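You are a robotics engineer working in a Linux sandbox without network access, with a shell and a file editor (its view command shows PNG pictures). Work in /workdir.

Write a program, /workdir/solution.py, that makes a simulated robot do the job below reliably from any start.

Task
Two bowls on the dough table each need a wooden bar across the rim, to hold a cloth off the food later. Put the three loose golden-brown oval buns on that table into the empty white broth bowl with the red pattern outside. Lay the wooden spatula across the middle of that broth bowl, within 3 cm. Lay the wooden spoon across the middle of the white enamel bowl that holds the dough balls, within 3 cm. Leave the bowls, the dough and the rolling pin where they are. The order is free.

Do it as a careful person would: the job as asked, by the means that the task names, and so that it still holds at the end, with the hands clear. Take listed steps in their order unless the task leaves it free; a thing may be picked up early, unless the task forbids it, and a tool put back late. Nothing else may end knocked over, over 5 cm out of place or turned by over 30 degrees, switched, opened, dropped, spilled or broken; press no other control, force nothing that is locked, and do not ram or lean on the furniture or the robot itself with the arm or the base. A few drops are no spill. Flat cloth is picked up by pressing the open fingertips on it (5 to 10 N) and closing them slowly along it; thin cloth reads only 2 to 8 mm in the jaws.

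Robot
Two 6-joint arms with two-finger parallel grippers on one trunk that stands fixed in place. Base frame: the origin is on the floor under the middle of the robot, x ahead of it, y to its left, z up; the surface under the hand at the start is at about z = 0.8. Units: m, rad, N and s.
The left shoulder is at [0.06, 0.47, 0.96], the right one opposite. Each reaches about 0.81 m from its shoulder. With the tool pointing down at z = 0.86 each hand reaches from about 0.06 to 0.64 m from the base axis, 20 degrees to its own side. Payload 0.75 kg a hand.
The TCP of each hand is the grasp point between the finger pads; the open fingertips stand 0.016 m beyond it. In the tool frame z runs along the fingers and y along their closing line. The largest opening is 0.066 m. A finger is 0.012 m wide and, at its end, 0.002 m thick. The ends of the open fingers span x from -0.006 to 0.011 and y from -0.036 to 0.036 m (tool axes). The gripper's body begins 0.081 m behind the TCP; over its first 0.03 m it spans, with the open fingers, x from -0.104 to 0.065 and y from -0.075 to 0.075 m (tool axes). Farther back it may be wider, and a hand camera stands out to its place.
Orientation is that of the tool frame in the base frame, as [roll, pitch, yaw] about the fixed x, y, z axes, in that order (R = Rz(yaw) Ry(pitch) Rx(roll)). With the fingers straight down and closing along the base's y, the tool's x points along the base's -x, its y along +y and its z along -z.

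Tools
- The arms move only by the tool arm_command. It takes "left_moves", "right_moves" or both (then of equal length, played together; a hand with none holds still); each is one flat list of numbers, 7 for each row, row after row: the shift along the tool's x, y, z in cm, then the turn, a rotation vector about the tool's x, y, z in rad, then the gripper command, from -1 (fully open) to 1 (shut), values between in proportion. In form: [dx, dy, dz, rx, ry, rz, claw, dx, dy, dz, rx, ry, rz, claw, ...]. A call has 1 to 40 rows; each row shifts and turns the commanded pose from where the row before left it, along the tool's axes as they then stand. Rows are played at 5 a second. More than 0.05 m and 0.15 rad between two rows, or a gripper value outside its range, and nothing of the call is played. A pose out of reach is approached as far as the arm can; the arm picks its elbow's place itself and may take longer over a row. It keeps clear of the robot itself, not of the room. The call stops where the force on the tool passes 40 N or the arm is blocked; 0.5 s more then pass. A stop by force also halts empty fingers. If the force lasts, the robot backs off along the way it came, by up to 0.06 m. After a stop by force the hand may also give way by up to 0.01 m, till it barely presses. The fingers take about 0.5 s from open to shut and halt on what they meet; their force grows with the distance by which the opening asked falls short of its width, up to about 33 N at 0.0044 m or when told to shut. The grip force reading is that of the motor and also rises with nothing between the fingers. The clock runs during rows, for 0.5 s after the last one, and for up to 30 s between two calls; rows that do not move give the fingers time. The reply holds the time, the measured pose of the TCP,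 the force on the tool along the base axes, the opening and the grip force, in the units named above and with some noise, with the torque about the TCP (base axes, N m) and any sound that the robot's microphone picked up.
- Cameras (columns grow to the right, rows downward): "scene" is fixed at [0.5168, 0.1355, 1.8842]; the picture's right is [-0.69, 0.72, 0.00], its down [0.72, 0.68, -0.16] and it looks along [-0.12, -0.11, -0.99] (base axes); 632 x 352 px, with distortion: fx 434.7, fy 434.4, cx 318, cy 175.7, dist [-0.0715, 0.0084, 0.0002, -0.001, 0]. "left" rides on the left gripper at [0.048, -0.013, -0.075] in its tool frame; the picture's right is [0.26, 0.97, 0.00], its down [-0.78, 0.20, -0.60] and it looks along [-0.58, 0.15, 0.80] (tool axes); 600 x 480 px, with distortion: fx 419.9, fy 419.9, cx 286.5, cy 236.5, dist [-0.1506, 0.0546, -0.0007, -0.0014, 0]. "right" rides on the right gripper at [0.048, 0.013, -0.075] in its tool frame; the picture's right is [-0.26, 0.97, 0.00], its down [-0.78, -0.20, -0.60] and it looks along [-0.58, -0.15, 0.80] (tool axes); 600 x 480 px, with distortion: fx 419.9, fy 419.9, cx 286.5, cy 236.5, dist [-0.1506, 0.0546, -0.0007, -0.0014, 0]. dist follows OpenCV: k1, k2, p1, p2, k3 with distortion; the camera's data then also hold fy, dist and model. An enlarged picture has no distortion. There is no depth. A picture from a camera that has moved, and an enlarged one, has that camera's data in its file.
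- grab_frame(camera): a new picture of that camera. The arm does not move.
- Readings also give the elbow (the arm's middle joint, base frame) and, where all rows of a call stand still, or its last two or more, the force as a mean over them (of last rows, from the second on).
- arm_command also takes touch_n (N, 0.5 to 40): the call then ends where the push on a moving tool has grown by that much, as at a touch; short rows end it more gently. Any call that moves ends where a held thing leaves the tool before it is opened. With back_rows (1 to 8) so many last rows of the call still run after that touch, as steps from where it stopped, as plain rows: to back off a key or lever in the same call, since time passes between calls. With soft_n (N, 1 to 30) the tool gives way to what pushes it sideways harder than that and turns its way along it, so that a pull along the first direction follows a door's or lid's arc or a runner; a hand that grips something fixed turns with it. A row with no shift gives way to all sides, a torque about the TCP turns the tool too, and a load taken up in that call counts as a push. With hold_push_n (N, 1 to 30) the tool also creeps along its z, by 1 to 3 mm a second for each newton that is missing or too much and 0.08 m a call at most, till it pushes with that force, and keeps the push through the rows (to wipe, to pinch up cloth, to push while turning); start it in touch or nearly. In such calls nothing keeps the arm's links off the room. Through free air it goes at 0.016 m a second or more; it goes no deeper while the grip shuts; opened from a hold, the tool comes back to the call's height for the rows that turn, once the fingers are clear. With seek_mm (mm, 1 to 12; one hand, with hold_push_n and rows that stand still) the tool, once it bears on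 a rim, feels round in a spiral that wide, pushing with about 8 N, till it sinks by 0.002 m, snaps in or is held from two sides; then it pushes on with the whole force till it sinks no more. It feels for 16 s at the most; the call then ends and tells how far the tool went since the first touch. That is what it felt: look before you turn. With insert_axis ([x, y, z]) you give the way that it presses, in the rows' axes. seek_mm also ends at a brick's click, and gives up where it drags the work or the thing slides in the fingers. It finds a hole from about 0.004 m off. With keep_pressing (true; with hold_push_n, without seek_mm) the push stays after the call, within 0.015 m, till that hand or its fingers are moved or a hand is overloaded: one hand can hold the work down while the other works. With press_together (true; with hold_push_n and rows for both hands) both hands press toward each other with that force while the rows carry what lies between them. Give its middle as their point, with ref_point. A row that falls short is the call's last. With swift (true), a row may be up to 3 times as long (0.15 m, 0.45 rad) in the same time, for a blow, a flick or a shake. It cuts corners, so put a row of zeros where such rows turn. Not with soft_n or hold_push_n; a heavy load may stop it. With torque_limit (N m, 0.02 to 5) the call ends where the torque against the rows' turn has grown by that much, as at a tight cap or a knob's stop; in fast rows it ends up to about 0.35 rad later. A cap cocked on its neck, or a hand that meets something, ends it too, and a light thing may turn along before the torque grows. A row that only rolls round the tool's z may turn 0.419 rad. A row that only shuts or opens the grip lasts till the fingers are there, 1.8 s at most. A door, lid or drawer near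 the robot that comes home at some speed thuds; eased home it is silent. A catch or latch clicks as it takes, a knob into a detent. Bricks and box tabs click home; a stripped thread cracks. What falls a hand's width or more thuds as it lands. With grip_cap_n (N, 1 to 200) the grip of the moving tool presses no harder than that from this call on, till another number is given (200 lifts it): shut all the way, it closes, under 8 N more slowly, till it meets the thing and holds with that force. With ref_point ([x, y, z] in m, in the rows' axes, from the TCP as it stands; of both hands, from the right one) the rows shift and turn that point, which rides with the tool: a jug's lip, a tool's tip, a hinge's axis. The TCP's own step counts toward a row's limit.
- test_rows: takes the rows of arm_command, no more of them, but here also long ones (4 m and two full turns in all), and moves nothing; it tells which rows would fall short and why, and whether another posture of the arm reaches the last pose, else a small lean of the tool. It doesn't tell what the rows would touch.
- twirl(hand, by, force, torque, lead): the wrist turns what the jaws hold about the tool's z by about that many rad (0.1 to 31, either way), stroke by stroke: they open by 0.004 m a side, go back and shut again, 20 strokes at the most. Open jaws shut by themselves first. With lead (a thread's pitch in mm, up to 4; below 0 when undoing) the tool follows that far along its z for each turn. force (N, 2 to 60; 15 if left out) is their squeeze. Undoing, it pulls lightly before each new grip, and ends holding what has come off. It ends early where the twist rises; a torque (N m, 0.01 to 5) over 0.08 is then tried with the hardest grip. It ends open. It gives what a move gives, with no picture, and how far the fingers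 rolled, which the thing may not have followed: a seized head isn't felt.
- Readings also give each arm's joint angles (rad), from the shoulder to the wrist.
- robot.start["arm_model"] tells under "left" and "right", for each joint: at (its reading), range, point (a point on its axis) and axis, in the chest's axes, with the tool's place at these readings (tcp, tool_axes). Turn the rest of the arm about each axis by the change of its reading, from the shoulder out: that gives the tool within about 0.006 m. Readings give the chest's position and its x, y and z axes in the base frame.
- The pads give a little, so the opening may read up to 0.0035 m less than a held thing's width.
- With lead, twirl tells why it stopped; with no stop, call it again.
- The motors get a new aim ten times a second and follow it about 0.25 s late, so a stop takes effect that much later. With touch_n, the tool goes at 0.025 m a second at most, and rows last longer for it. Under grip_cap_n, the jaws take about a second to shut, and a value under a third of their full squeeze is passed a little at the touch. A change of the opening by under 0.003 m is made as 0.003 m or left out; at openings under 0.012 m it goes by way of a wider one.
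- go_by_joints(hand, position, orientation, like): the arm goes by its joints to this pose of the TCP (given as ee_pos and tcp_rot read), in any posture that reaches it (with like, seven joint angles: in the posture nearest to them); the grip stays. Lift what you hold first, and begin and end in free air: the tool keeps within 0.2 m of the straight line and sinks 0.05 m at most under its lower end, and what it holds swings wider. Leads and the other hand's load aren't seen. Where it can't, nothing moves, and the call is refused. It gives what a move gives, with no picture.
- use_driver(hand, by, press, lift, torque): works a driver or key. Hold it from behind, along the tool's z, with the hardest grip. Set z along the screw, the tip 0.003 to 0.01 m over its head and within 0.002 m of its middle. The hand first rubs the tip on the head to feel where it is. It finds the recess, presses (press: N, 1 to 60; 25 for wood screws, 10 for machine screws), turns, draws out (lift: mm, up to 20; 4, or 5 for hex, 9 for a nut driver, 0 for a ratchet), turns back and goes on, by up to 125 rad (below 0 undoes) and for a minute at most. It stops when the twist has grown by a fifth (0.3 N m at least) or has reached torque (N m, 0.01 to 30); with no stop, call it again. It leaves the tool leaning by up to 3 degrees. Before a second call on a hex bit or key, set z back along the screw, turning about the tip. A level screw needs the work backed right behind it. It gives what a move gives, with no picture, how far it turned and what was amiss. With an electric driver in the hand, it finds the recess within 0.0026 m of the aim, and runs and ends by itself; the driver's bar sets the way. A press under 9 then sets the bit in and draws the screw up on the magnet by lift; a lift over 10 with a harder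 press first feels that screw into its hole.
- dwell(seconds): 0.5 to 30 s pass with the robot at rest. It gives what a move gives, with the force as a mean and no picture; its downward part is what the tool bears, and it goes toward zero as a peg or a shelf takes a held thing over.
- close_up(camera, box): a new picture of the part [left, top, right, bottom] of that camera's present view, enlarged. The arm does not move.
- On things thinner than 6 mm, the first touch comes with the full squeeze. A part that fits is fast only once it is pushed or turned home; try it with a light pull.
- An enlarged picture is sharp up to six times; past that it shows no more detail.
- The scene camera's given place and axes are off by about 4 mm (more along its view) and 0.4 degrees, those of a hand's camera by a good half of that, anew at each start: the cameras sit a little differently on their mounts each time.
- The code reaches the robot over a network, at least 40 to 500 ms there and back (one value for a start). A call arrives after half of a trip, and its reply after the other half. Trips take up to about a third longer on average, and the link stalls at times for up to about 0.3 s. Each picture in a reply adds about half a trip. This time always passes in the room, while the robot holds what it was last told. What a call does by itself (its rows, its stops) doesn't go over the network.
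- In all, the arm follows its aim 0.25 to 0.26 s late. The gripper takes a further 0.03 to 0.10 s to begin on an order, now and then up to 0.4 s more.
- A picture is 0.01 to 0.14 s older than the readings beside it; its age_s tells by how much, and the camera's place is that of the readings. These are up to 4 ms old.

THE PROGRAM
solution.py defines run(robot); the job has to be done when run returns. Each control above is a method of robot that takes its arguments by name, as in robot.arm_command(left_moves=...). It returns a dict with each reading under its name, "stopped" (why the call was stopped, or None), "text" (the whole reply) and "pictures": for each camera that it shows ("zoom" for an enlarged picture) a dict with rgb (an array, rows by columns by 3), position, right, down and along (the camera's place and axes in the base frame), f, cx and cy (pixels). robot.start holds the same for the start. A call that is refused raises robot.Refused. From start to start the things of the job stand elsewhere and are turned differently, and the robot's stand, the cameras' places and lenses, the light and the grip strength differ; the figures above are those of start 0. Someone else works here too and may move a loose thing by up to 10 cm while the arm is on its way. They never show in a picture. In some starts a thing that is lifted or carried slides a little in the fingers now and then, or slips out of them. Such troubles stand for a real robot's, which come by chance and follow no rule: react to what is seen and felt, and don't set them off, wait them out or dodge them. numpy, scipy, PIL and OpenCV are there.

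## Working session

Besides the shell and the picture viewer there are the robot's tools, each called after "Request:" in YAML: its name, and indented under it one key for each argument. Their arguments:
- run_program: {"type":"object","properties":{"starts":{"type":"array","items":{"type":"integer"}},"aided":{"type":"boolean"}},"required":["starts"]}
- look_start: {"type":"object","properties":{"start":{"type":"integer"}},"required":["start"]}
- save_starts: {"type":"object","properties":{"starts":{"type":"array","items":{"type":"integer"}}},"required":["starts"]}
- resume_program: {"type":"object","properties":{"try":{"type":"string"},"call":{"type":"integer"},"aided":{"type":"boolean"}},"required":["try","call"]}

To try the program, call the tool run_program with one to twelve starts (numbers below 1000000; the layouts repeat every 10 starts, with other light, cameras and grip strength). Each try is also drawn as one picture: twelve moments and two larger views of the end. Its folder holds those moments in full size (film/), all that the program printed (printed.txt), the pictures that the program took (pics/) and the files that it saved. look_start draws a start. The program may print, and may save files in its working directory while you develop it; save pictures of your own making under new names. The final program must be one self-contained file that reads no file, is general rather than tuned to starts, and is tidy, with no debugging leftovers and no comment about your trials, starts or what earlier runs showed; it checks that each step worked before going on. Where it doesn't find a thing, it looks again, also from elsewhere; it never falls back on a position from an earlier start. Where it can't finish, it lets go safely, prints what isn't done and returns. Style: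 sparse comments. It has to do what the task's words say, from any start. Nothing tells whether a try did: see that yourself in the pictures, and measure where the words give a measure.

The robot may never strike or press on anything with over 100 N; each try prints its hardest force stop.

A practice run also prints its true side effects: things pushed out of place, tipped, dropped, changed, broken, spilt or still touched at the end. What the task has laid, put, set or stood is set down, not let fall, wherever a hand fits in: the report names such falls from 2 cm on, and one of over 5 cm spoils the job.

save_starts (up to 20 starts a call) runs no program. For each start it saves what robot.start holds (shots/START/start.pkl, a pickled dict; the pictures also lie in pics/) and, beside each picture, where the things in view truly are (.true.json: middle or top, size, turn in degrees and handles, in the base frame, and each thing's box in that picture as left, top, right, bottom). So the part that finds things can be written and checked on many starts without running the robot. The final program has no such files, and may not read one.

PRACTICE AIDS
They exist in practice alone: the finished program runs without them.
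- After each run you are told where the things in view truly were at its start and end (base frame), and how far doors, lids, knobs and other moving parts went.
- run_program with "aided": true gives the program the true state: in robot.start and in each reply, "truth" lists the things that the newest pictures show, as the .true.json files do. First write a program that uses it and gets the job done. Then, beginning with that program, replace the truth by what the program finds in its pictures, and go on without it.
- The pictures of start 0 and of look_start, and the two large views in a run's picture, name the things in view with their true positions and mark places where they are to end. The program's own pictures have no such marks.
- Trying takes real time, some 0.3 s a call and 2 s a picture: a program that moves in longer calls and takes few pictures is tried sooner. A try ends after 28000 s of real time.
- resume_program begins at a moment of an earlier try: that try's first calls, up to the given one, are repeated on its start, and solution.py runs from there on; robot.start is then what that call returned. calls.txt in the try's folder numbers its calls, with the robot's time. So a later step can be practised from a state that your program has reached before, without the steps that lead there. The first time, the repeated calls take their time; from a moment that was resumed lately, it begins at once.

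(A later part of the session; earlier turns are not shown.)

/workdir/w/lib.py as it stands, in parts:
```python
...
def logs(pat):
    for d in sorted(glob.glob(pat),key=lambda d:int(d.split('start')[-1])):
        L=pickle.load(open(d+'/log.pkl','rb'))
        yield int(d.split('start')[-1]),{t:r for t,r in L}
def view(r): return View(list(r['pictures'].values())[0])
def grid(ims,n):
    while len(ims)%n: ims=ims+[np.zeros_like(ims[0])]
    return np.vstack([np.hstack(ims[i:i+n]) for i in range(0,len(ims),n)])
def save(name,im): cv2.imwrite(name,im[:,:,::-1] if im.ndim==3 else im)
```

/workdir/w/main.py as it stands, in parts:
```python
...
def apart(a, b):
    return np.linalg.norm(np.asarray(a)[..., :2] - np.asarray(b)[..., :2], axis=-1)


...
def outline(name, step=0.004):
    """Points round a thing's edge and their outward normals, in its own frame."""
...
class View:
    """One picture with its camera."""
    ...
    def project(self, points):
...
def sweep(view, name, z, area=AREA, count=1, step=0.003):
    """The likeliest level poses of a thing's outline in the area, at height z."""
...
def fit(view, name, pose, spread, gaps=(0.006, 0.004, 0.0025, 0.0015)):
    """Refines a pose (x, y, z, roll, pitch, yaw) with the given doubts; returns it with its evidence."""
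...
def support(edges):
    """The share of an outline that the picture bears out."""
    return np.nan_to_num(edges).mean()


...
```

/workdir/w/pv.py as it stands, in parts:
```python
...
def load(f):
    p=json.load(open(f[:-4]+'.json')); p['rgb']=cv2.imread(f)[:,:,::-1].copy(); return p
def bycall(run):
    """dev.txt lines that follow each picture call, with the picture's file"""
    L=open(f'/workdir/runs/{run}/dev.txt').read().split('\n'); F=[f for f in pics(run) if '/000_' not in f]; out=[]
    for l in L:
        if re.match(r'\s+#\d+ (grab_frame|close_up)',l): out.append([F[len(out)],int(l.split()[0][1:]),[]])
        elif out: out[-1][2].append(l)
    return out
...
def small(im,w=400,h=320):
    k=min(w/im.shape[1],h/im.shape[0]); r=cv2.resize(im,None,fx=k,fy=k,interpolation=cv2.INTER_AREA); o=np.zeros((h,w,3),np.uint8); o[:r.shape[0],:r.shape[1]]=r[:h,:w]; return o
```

View /workdir/w/a.png

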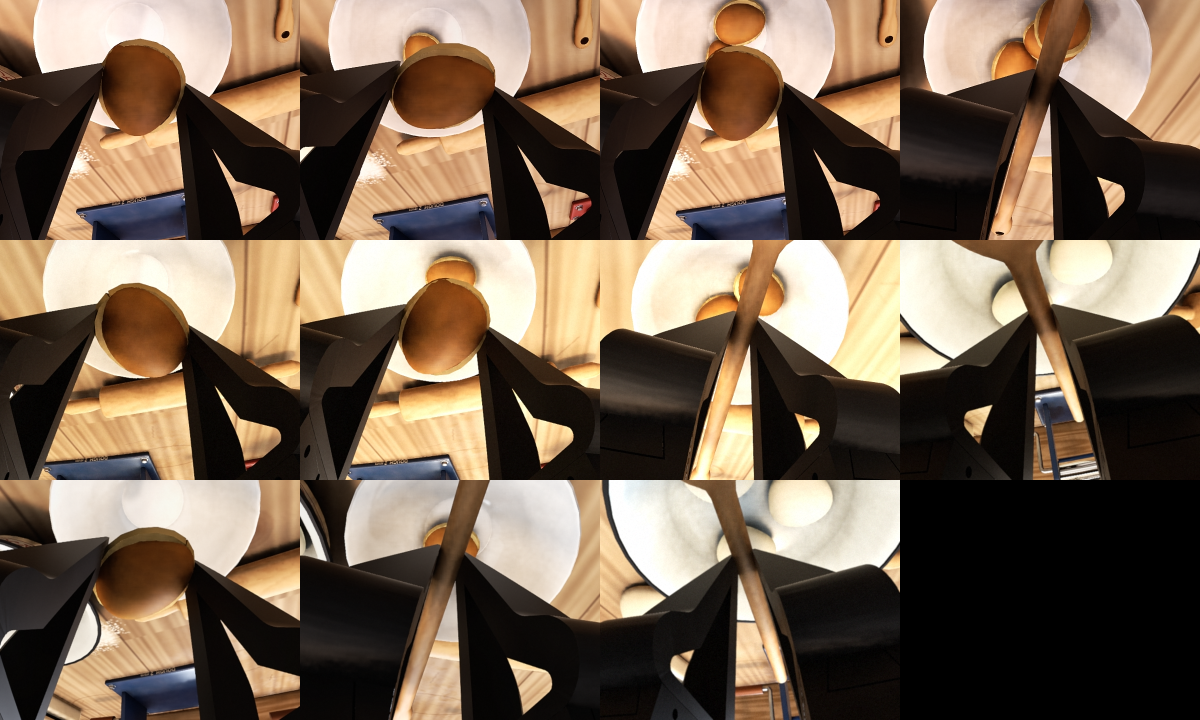

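View /workdir/w/b.png

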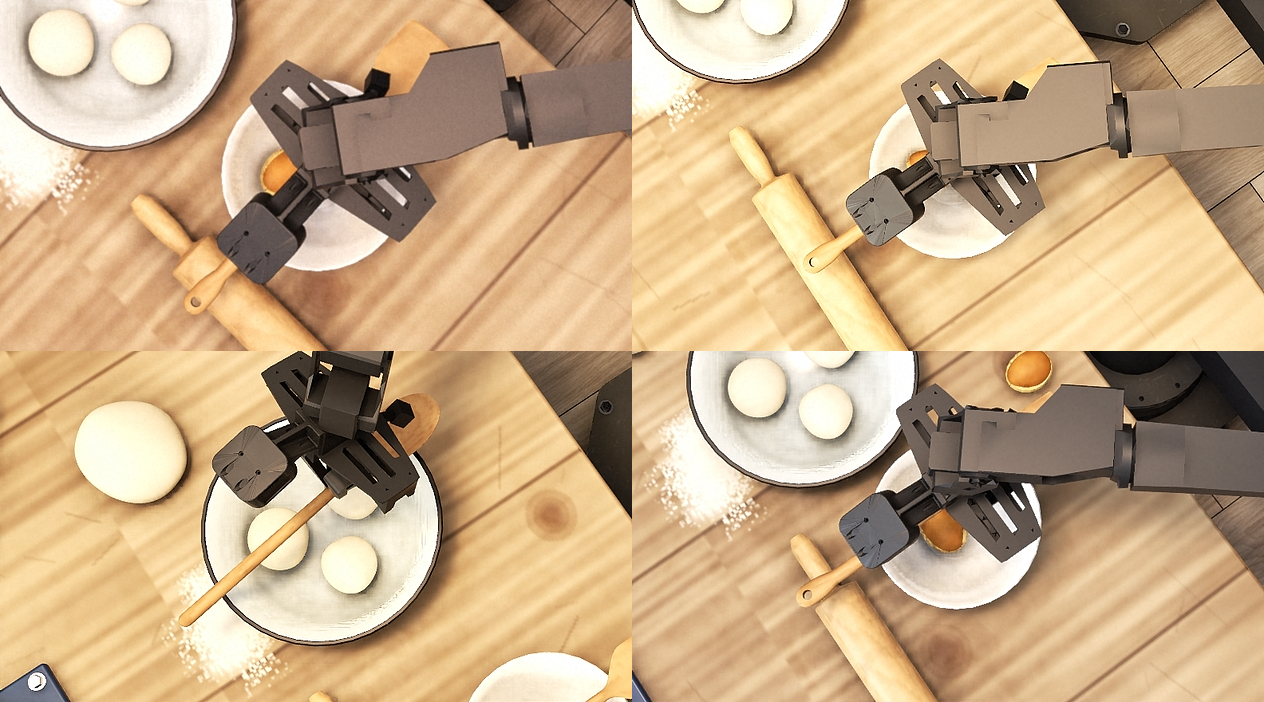

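```bash
cd /workdir/w; cat > t3.py <<'E'
from pv import *
ims=[]
for run in ('005_start0','005_start1','005_start2'):
    B=bycall(run)
    k=[i for i,(f,n,L) in enumerate(B) if 'held [' in ' '.join(L)][0]
    f=[f for f,n,L in B[k:] if 'scene' in f][0]
    p=load(f); v=M.View(p); im=p['rgb'].copy()
    for z in (0.806,0.879):
        P=M.sweep(v,'spatula',z,count=3)
        print(run,z,[(np.round(q[[0,1,5]],3).tolist(),round(float(M.support(M.fit(v,'spatula',q,[.004,.004,0,0,0,.02])[1])),2)) for q in P])
    b=M.sweep(v,M.BROTH,0.873)[0]
    u=v.project(b[:3]).astype(int); x0,y0=max(u[0]-80,0),min(max(u[1]-70,0),352-140)
    c=lambda a: cv2.resize(a[y0:y0+140,x0:x0+160],None,fx=2.5,fy=2.5,interpolation=cv2.INTER_CUBIC)
    g=lambda a,lo,hi: np.repeat(np.clip((a-lo)/(hi-lo)*255,0,255).astype(np.uint8)[...,None],3,2)
    ims+=[c(im),c(g(v.wood,0,170)),c(g(v.orange,0,1.4))]
save('a.png',grid(ims,3))
E
python3 t3.py
```

```text
005_start0 0.806 [([0.448, -0.294, 3.142], 0.57), ([0.616, 0.213, 4.712], 0.43), ([0.613, 0.279, 1.571], 0.41)]
005_start0 0.879 [([0.463, -0.264, 3.142], 0.53), ([0.499, 0.165, 3.142], 0.44), ([0.607, 0.219, 4.712], 0.39)]
005_start1 0.806 [([0.445, -0.264, 3.142], 0.53), ([0.658, 0.264, 1.614], 0.41), ([0.469, 0.462, 3.142], 0.33)]
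005_start1 0.879 [([0.46, -0.231, 3.142], 0.5), ([0.649, 0.276, 1.614], 0.4), ([0.52, 0.213, 3.142], 0.39)]
005_start2 0.806 [([0.487, 0.102, 3.142], 0.71), ([0.457, -0.372, 3.142], 0.57), ([0.616, 0.192, 4.712], 0.49)]
005_start2 0.879 [([0.502, 0.111, 3.142], 0.74), ([0.472, -0.333, 3.142], 0.52), ([0.616, 0.156, 4.756], 0.46)]
```

View /workdir/w/a.png

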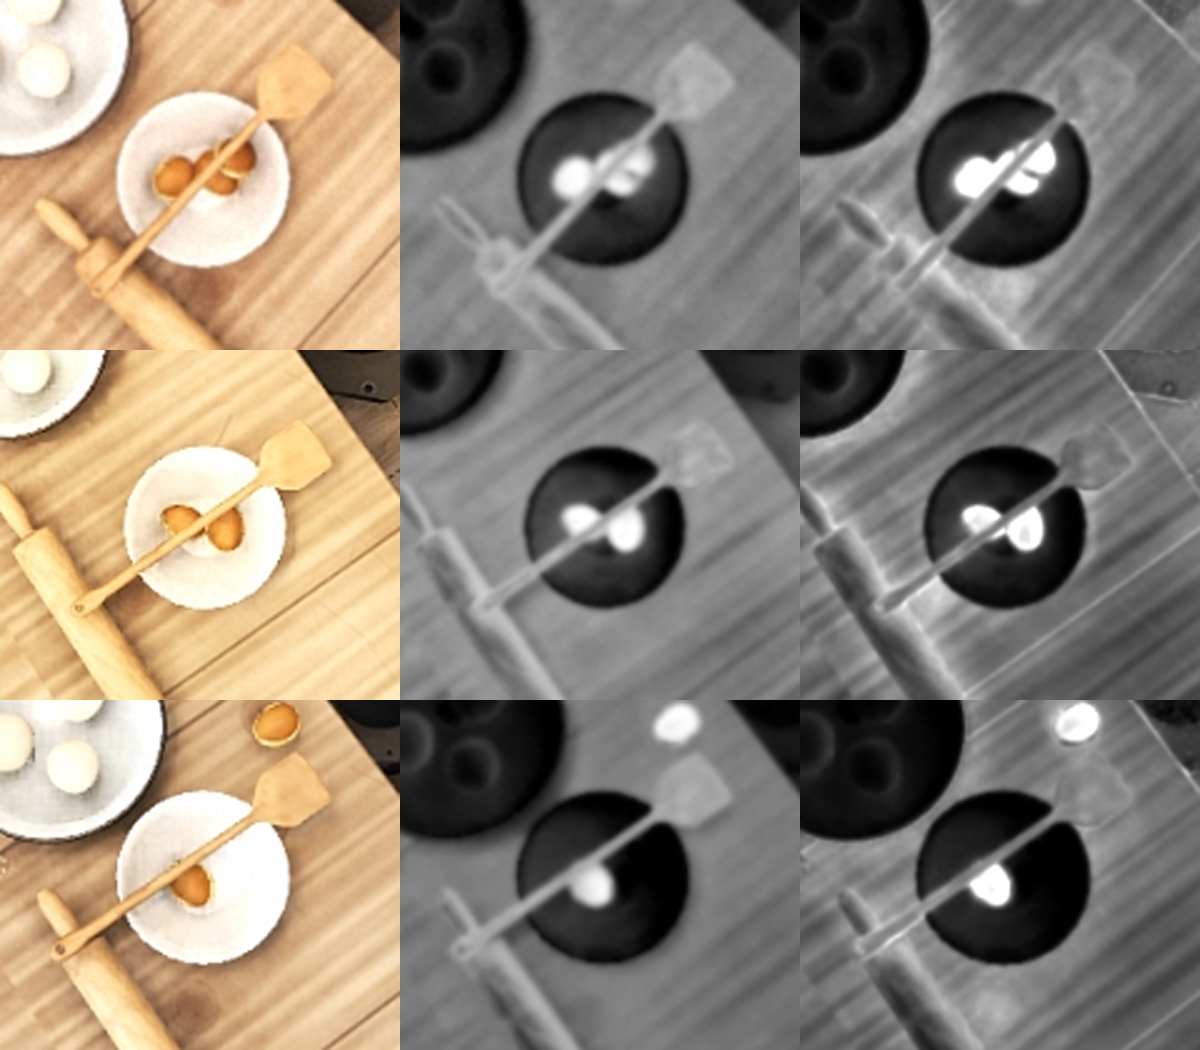

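```bash
cd /workdir/w; cat > t4.py <<'E'
from pv import *
from lib import logs
from scipy.spatial.transform import Rotation
import time
class V(M.View):
    def __init__(s,p):
        super().__init__(p); s.rgb=cv2.GaussianBlur(np.asarray(p['rgb'],np.float32),(0,0),0.7)
    def samp3(s,pts):
        uv=np.clip(s.project(pts),-9,9999).astype(np.float32)
        return cv2.remap(s.rgb,uv[...,0],uv[...,1],cv2.INTER_LINEAR,borderValue=(np.nan,)*3)
def mkev(mode):
    def ev(view,name,poses,gap=0.0015):
        points,normals=M.outline(name)
        turns=Rotation.from_euler("xyz",poses[:,3:]).as_matrix().transpose(0,2,1)
        a,b=(view.samp3((points+side*gap*normals)@turns+poses[:,None,:3]) for side in(-1,1))
        d=a-b
        if mode=='signed': return np.tanh((d[...,0]-d[...,2])/20)
        if mode=='uns': return np.tanh(np.linalg.norm(d,axis=-1)/30)
        if mode=='mix': return 0.5*np.tanh(np.linalg.norm(d,axis=-1)/30)+0.5*np.tanh((d[...,0]-d[...,2])/20)
        if mode=='hom':
            c=np.nanmedian(a,axis=1,keepdims=True)
            return np.tanh((np.linalg.norm(b-c,axis=-1)-np.linalg.norm(a-c,axis=-1))/20)
        if mode=='tan':
            t=np.linalg.norm(np.roll(a,1,1)-a,axis=-1)
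            return np.tanh((np.linalg.norm(d,axis=-1)-t)/25)
    return ev
data=[]
for k,L in logs('../runs/004_*'):
    if k>=13: continue
    data.append((f'T{k}',list(L['scene']['pictures'].values())[0],0.806,{t['name']:t for t in L['scene']['truth']}))
for run,sp in (('005_start0',None),('005_start1',None),('005_start2',None)):
    B=bycall(run)
    k=[i for i,(f,n,L) in enumerate(B) if 'held [' in ' '.join(L)][0]
    f=[f for f,n,L in B[k:] if 'scene' in f][0]
    data.append((run,load(f),0.879,None))
for tag,p,z,T in data:
    v=V(p); C=M.sweep(v,'spatula',z,count=4); b=M.sweep(v,M.BROTH,0.873)[0]
    out=[]
    for mode in('signed','uns','mix','hom','tan'):
        M.evidence=mkev(mode); r=[]
        for q in C:
            pose,e=M.fit(v,'spatula',q,[.008,.004,0,0,0,.02],gaps=(0.005,0.003,0.0025)); 
            true=M.apart(pose,np.array(T['wooden spatula']['centre']) if T else b)<0.04
            r.append((true,M.support(e),pose))
        t=[x for x in r if x[0]]; f=sorted([x[1] for x in r if not x[0]])[::-1]
        out.append(f"{mode} {t[0][1] if t else 0:.2f}|{f[0]:.2f},{f[1]:.2f} x{t[0][2][0]*1000 if t else 0:.0f}")
    print(tag,*out,sep='  ')
E
python3 t4.py 2>&1 | grep -v Warn
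```

```text
T1  signed 0.54|0.38,0.32 x436  uns 0.71|0.59,0.57 x435  mix 0.59|0.45,0.43 x436  hom 0.13|0.44,0.31 x438  tan 0.63|0.42,0.37 x435
T2  signed 0.59|0.40,0.34 x428  uns 0.63|0.62,0.60 x427  mix 0.59|0.50,0.47 x428  hom 0.29|0.52,0.51 x425  tan 0.54|0.47,0.46 x427
T3  signed 0.32|0.36,0.25 x479  uns 0.51|0.53,0.48 x481  mix 0.38|0.39,0.35 x481  hom 0.44|0.49,0.29 x471  tan 0.44|0.43,0.39 x482
T4  signed 0.29|0.31,0.26 x457  uns 0.48|0.49,0.44 x457  mix 0.36|0.38,0.34 x456  hom 0.43|0.45,0.43 x459  tan 0.41|0.32,0.30 x456
T5  signed 0.37|0.39,0.37 x438  uns 0.59|0.62,0.59 x442  mix 0.50|0.48,0.44 x440  hom 0.31|0.54,0.53 x441  tan 0.44|0.53,0.47 x444
T10  signed 0.28|0.39,0.28 x418  uns 0.53|0.53,0.47 x420  mix 0.39|0.44,0.36 x419  hom 0.39|0.38,0.30 x419  tan 0.39|0.39,0.33 x417
005_start0  signed 0.34|0.38,0.30 x499  uns 0.71|0.59,0.56 x500  mix 0.54|0.45,0.42 x500  hom 0.61|0.51,0.43 x499  tan 0.63|0.46,0.39 x500
005_start1  signed 0.34|0.34,0.29 x519  uns 0.78|0.53,0.53 x523  mix 0.56|0.40,0.40 x522  hom 0.64|0.50,0.41 x525  tan 0.70|0.34,0.31 x523
005_start2  signed 0.64|0.37,0.33 x502  uns 0.82|0.60,0.55 x503  mix 0.73|0.49,0.43 x502  hom 0.69|0.44,0.39 x504  tan 0.74|0.48,0.40 x500
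```

```bash
cd /workdir/w; cat > t5.py <<'E'
exec(open('t4.py').read().split('data=[]')[0])
base=mkev
def mk2(mode):
    if mode=='max':
        a,b=base('signed'),base('tan')
        return lambda *x,**k: np.maximum(a(*x,**k),b(*x,**k))
    return base(mode)
data=[]
for k,L in logs('../runs/004_*'):
    if k not in (1,3,4,10,15,17): continue
    T={t['name']:t for t in L['scene']['truth']}
    for n in('spatula','spoon'):
        t=T['wooden '+n]
        data.append((f'{k} {n}',list(L[n]['pictures'].values())[0],np.r_[t['centre'],0,0,np.pi]))
for run in('005_start0','005_start1','005_start2'):
    for f,n,L in bycall(run):
        for l in L:
            if l.startswith(('spatula {','spoon {')):
                x=vec(l.replace('float32','').replace('float64',''))
                data.append((run[-1]+' '+str(x[:2])+f'{x[6]:.2f}',load(f),np.r_[x[:2],0.806,0,0,x[5]]))
for tag,p,q in data:
    v=V(p); out=[]
    for mode in('signed','tan','max'):
        M.evidence=mk2(mode)
        out.append(mode+' '+' '.join(f"{M.support(M.fit(v,n,q,[.01,.008,0.02,0,0,.02])[1]):.2f}" for n in('spatula','spoon')))
    print(tag,*out,sep='  ')
E
python3 t5.py 2>&1 | grep -v Warn
```

```text
1 spatula  signed 0.41 0.44  tan 0.62 0.49  max 0.65 0.65
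1 spoon  signed 0.51 0.47  tan 0.56 0.65  max 0.61 0.66
3 spatula  signed 0.33 0.20  tan 0.38 0.43  max 0.58 0.62
3 spoon  signed 0.32 0.35  tan 0.36 0.40  max 0.54 0.59
4 spatula  signed 0.54 0.35  tan 0.65 0.66  max 0.63 0.67
4 spoon  signed 0.34 0.19  tan 0.40 0.62  max 0.57 0.54
10 spatula  signed 0.28 0.29  tan 0.62 0.63  max 0.63 0.65
10 spoon  signed 0.44 -0.04  tan 0.59 0.65  max 0.59 0.55
15 spatula  signed 0.25 0.37  tan 0.52 0.53  max 0.55 0.61
15 spoon  signed 0.38 0.43  tan 0.41 0.68  max 0.65 0.69
17 spatula  signed 0.63 0.57  tan 0.46 0.47  max 0.62 0.66
17 spoon  signed 0.56 0.61  tan 0.36 0.33  max 0.61 0.65
0 [0.4174 0.3256]0.97  signed 0.93 0.63  tan 0.81 0.68  max 0.94 0.76
0 [ 0.447  -0.3002]0.70  signed 0.61 0.92  tan 0.58 0.76  max 0.68 0.94
0 [0.6141 0.2177]0.52  signed 0.41 0.40  tan 0.43 0.44  max 0.58 0.59
0 [0.6152 0.2808]0.47  signed 0.38 0.39  tan 0.41 0.40  max 0.52 0.53
1 [0.4257 0.418 ]0.89  signed 0.81 0.65  tan 0.87 0.73  max 0.96 0.76
1 [ 0.4408 -0.265 ]0.68  signed 0.60 0.82  tan 0.64 0.76  max 0.70 0.75
1 [0.6606 0.2682]0.56  signed 0.45 0.49  tan 0.33 0.38  max 0.54 0.55
1 [0.471  0.4612]0.53  signed 0.38 0.35  tan 0.38 0.35  max 0.46 0.42
1 [ 0.4404 -0.2694]0.68  signed 0.61 0.82  tan 0.62 0.74  max 0.74 0.79
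1 [ 0.4399 -0.2868]0.65  signed 0.59 0.81  tan 0.56 0.88  max 0.67 0.79
1 [ 0.5907 -0.0804]0.85  signed 0.76 0.86  tan 0.70 0.85  max 0.82 0.89
2 [0.4164 0.3016]0.94  signed 0.84 0.71  tan 0.83 0.71  max 0.97 0.77
2 [0.4892 0.1046]0.89  signed 0.84 0.65  tan 0.83 0.68  max 0.95 0.76
2 [ 0.4522 -0.3863]0.73  signed 0.67 0.88  tan 0.76 0.88  max 0.81 0.91
2 [ 0.4521 -0.3859]0.74  signed 0.66 0.88  tan 0.77 0.89  max 0.81 0.91
2 [ 0.5333 -0.0934]0.83  signed 0.76 0.86  tan 0.71 0.85  max 0.81 0.91
```

```bash
cd /workdir/w; cat > t6.py <<'E'
from pv import *
from lib import logs
ims=[]
for k,L in logs('../runs/004_*'):
    if k not in (1,2,4): continue
    for tag in ('bun','broth'):
        ims.append(small(list(L[tag]['pictures'].values())[0]['rgb'],400,320))
save('a.png',grid(ims,3))
E
python3 t6.py; cat shape.py | head -40
```

```text
from lib import *
from scipy.ndimage import map_coordinates
from scipy.optimize import minimize
PROF={'spoon':[(-149.5,2),(-146,5.5),(60,5.5),(67,7),(75,15),(88,22),(105,24),(122,22),(138,15),(147,7),(149.5,1)],
'spatula':[(-148.5,2),(-143,7.5),(-133,9),(-110,6),(0,5),(65,5),(72,8),(97,28.5),(144,27),(148,14),(148.5,1)]}
def outline(prof,step=0.004):
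    p=np.array(prof)/1000; p=np.vstack([p*[1,-1],p[::-1],p[:1]*[1,-1]])
    s=np.r_[0,np.cumsum(np.linalg.norm(np.diff(p,axis=0),axis=1))]
    t=np.arange(0,s[-1],step); P=np.c_[np.interp(t,s,p[:,0]),np.interp(t,s,p[:,1])]
    d=np.roll(P,-1,0)-np.roll(P,1,0); N=np.c_[d[:,1],-d[:,0]]; N/=np.linalg.norm(N,axis=1)[:,None]
    return P,N
acc={'spoon':[],'spatula':[]}
for k,L in logs('../runs/004_*'):
    T={t['name']:t for t in L['scene']['truth']}
    for tag,n in (('zR','spoon'),('zL','spatula')):
        v=view(L[tag]); F=v.rgb[...,0].astype(np.float32)-v.rgb[...,2]
        P,N=outline(PROF[n]); c=T['wooden '+n]['centre']
        def w(x,Q):
            R=np.array([[np.cos(x[2]),-np.sin(x[2])],[np.sin(x[2]),np.cos(x[2])]])
            q=Q@R.T+x[:2]; return np.concatenate([q,np.full(q.shape[:-1]+(1,),0.807)],-1)
        def sc(x,d):
            a=v.project(w(x,P-N*d)); b=v.project(w(x,P+N*d))
            return -np.mean(np.tanh((map_coordinates(F,a.T[::-1],order=1)-map_coordinates(F,b.T[::-1],order=1))/25))
        x=min((np.array([c[0]+i*.003,c[1]+j*.003,np.pi]) for i in range(-7,8) for j in range(-7,8)),key=lambda x:sc(x,.003))
        for d in (.003,.0015): x=minimize(lambda y:sc(y*[1e-3,1e-3,1e-2],d),x/[1e-3,1e-3,1e-2],method='Powell').x*[1e-3,1e-3,1e-2]
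        print(k,n,np.round((x[:2]-c[:2])*1000),round(np.degrees(x[2]),1),round(sc(x,.003),2),end=' | ')
        Q=np.stack(np.meshgrid(np.arange(-160,160,.25),np.arange(-40,40,.25)),-1)/1000
        u=v.project(w(x,Q)).astype(np.float32); 
        if k!=4: acc[n].append(cv2.remap(F,u[...,0],u[...,1],cv2.INTER_LINEAR))
    print()
out=[]
for n in acc:
    M=np.mean(acc[n],0); im=cv2.cvtColor(cv2.normalize(M,None,0,255,cv2.NORM_MINMAX).astype(np.uint8),cv2.COLOR_GRAY2RGB)
    for p in outline(PROF[n])[0]: cv2.circle(im,(int(p[0]*4000+640),int(p[1]*4000+160)),2,(255,0,0),-1)
    out.append(im)
    g=np.gradient(cv2.GaussianBlur(M,(0,0),2),axis=0)
    print(n,[(s,(np.argmin(g[:,s*4+640])-np.argmax(g[:,s*4+640]))/8) for s in (-147,-144,-140,-133,-125,-115,-105,-90,-60,-30,0,30,50,60,65,70,75,80,88,97,105,115,125,135,142,146)])
save('a.png',np.vstack(out))
```

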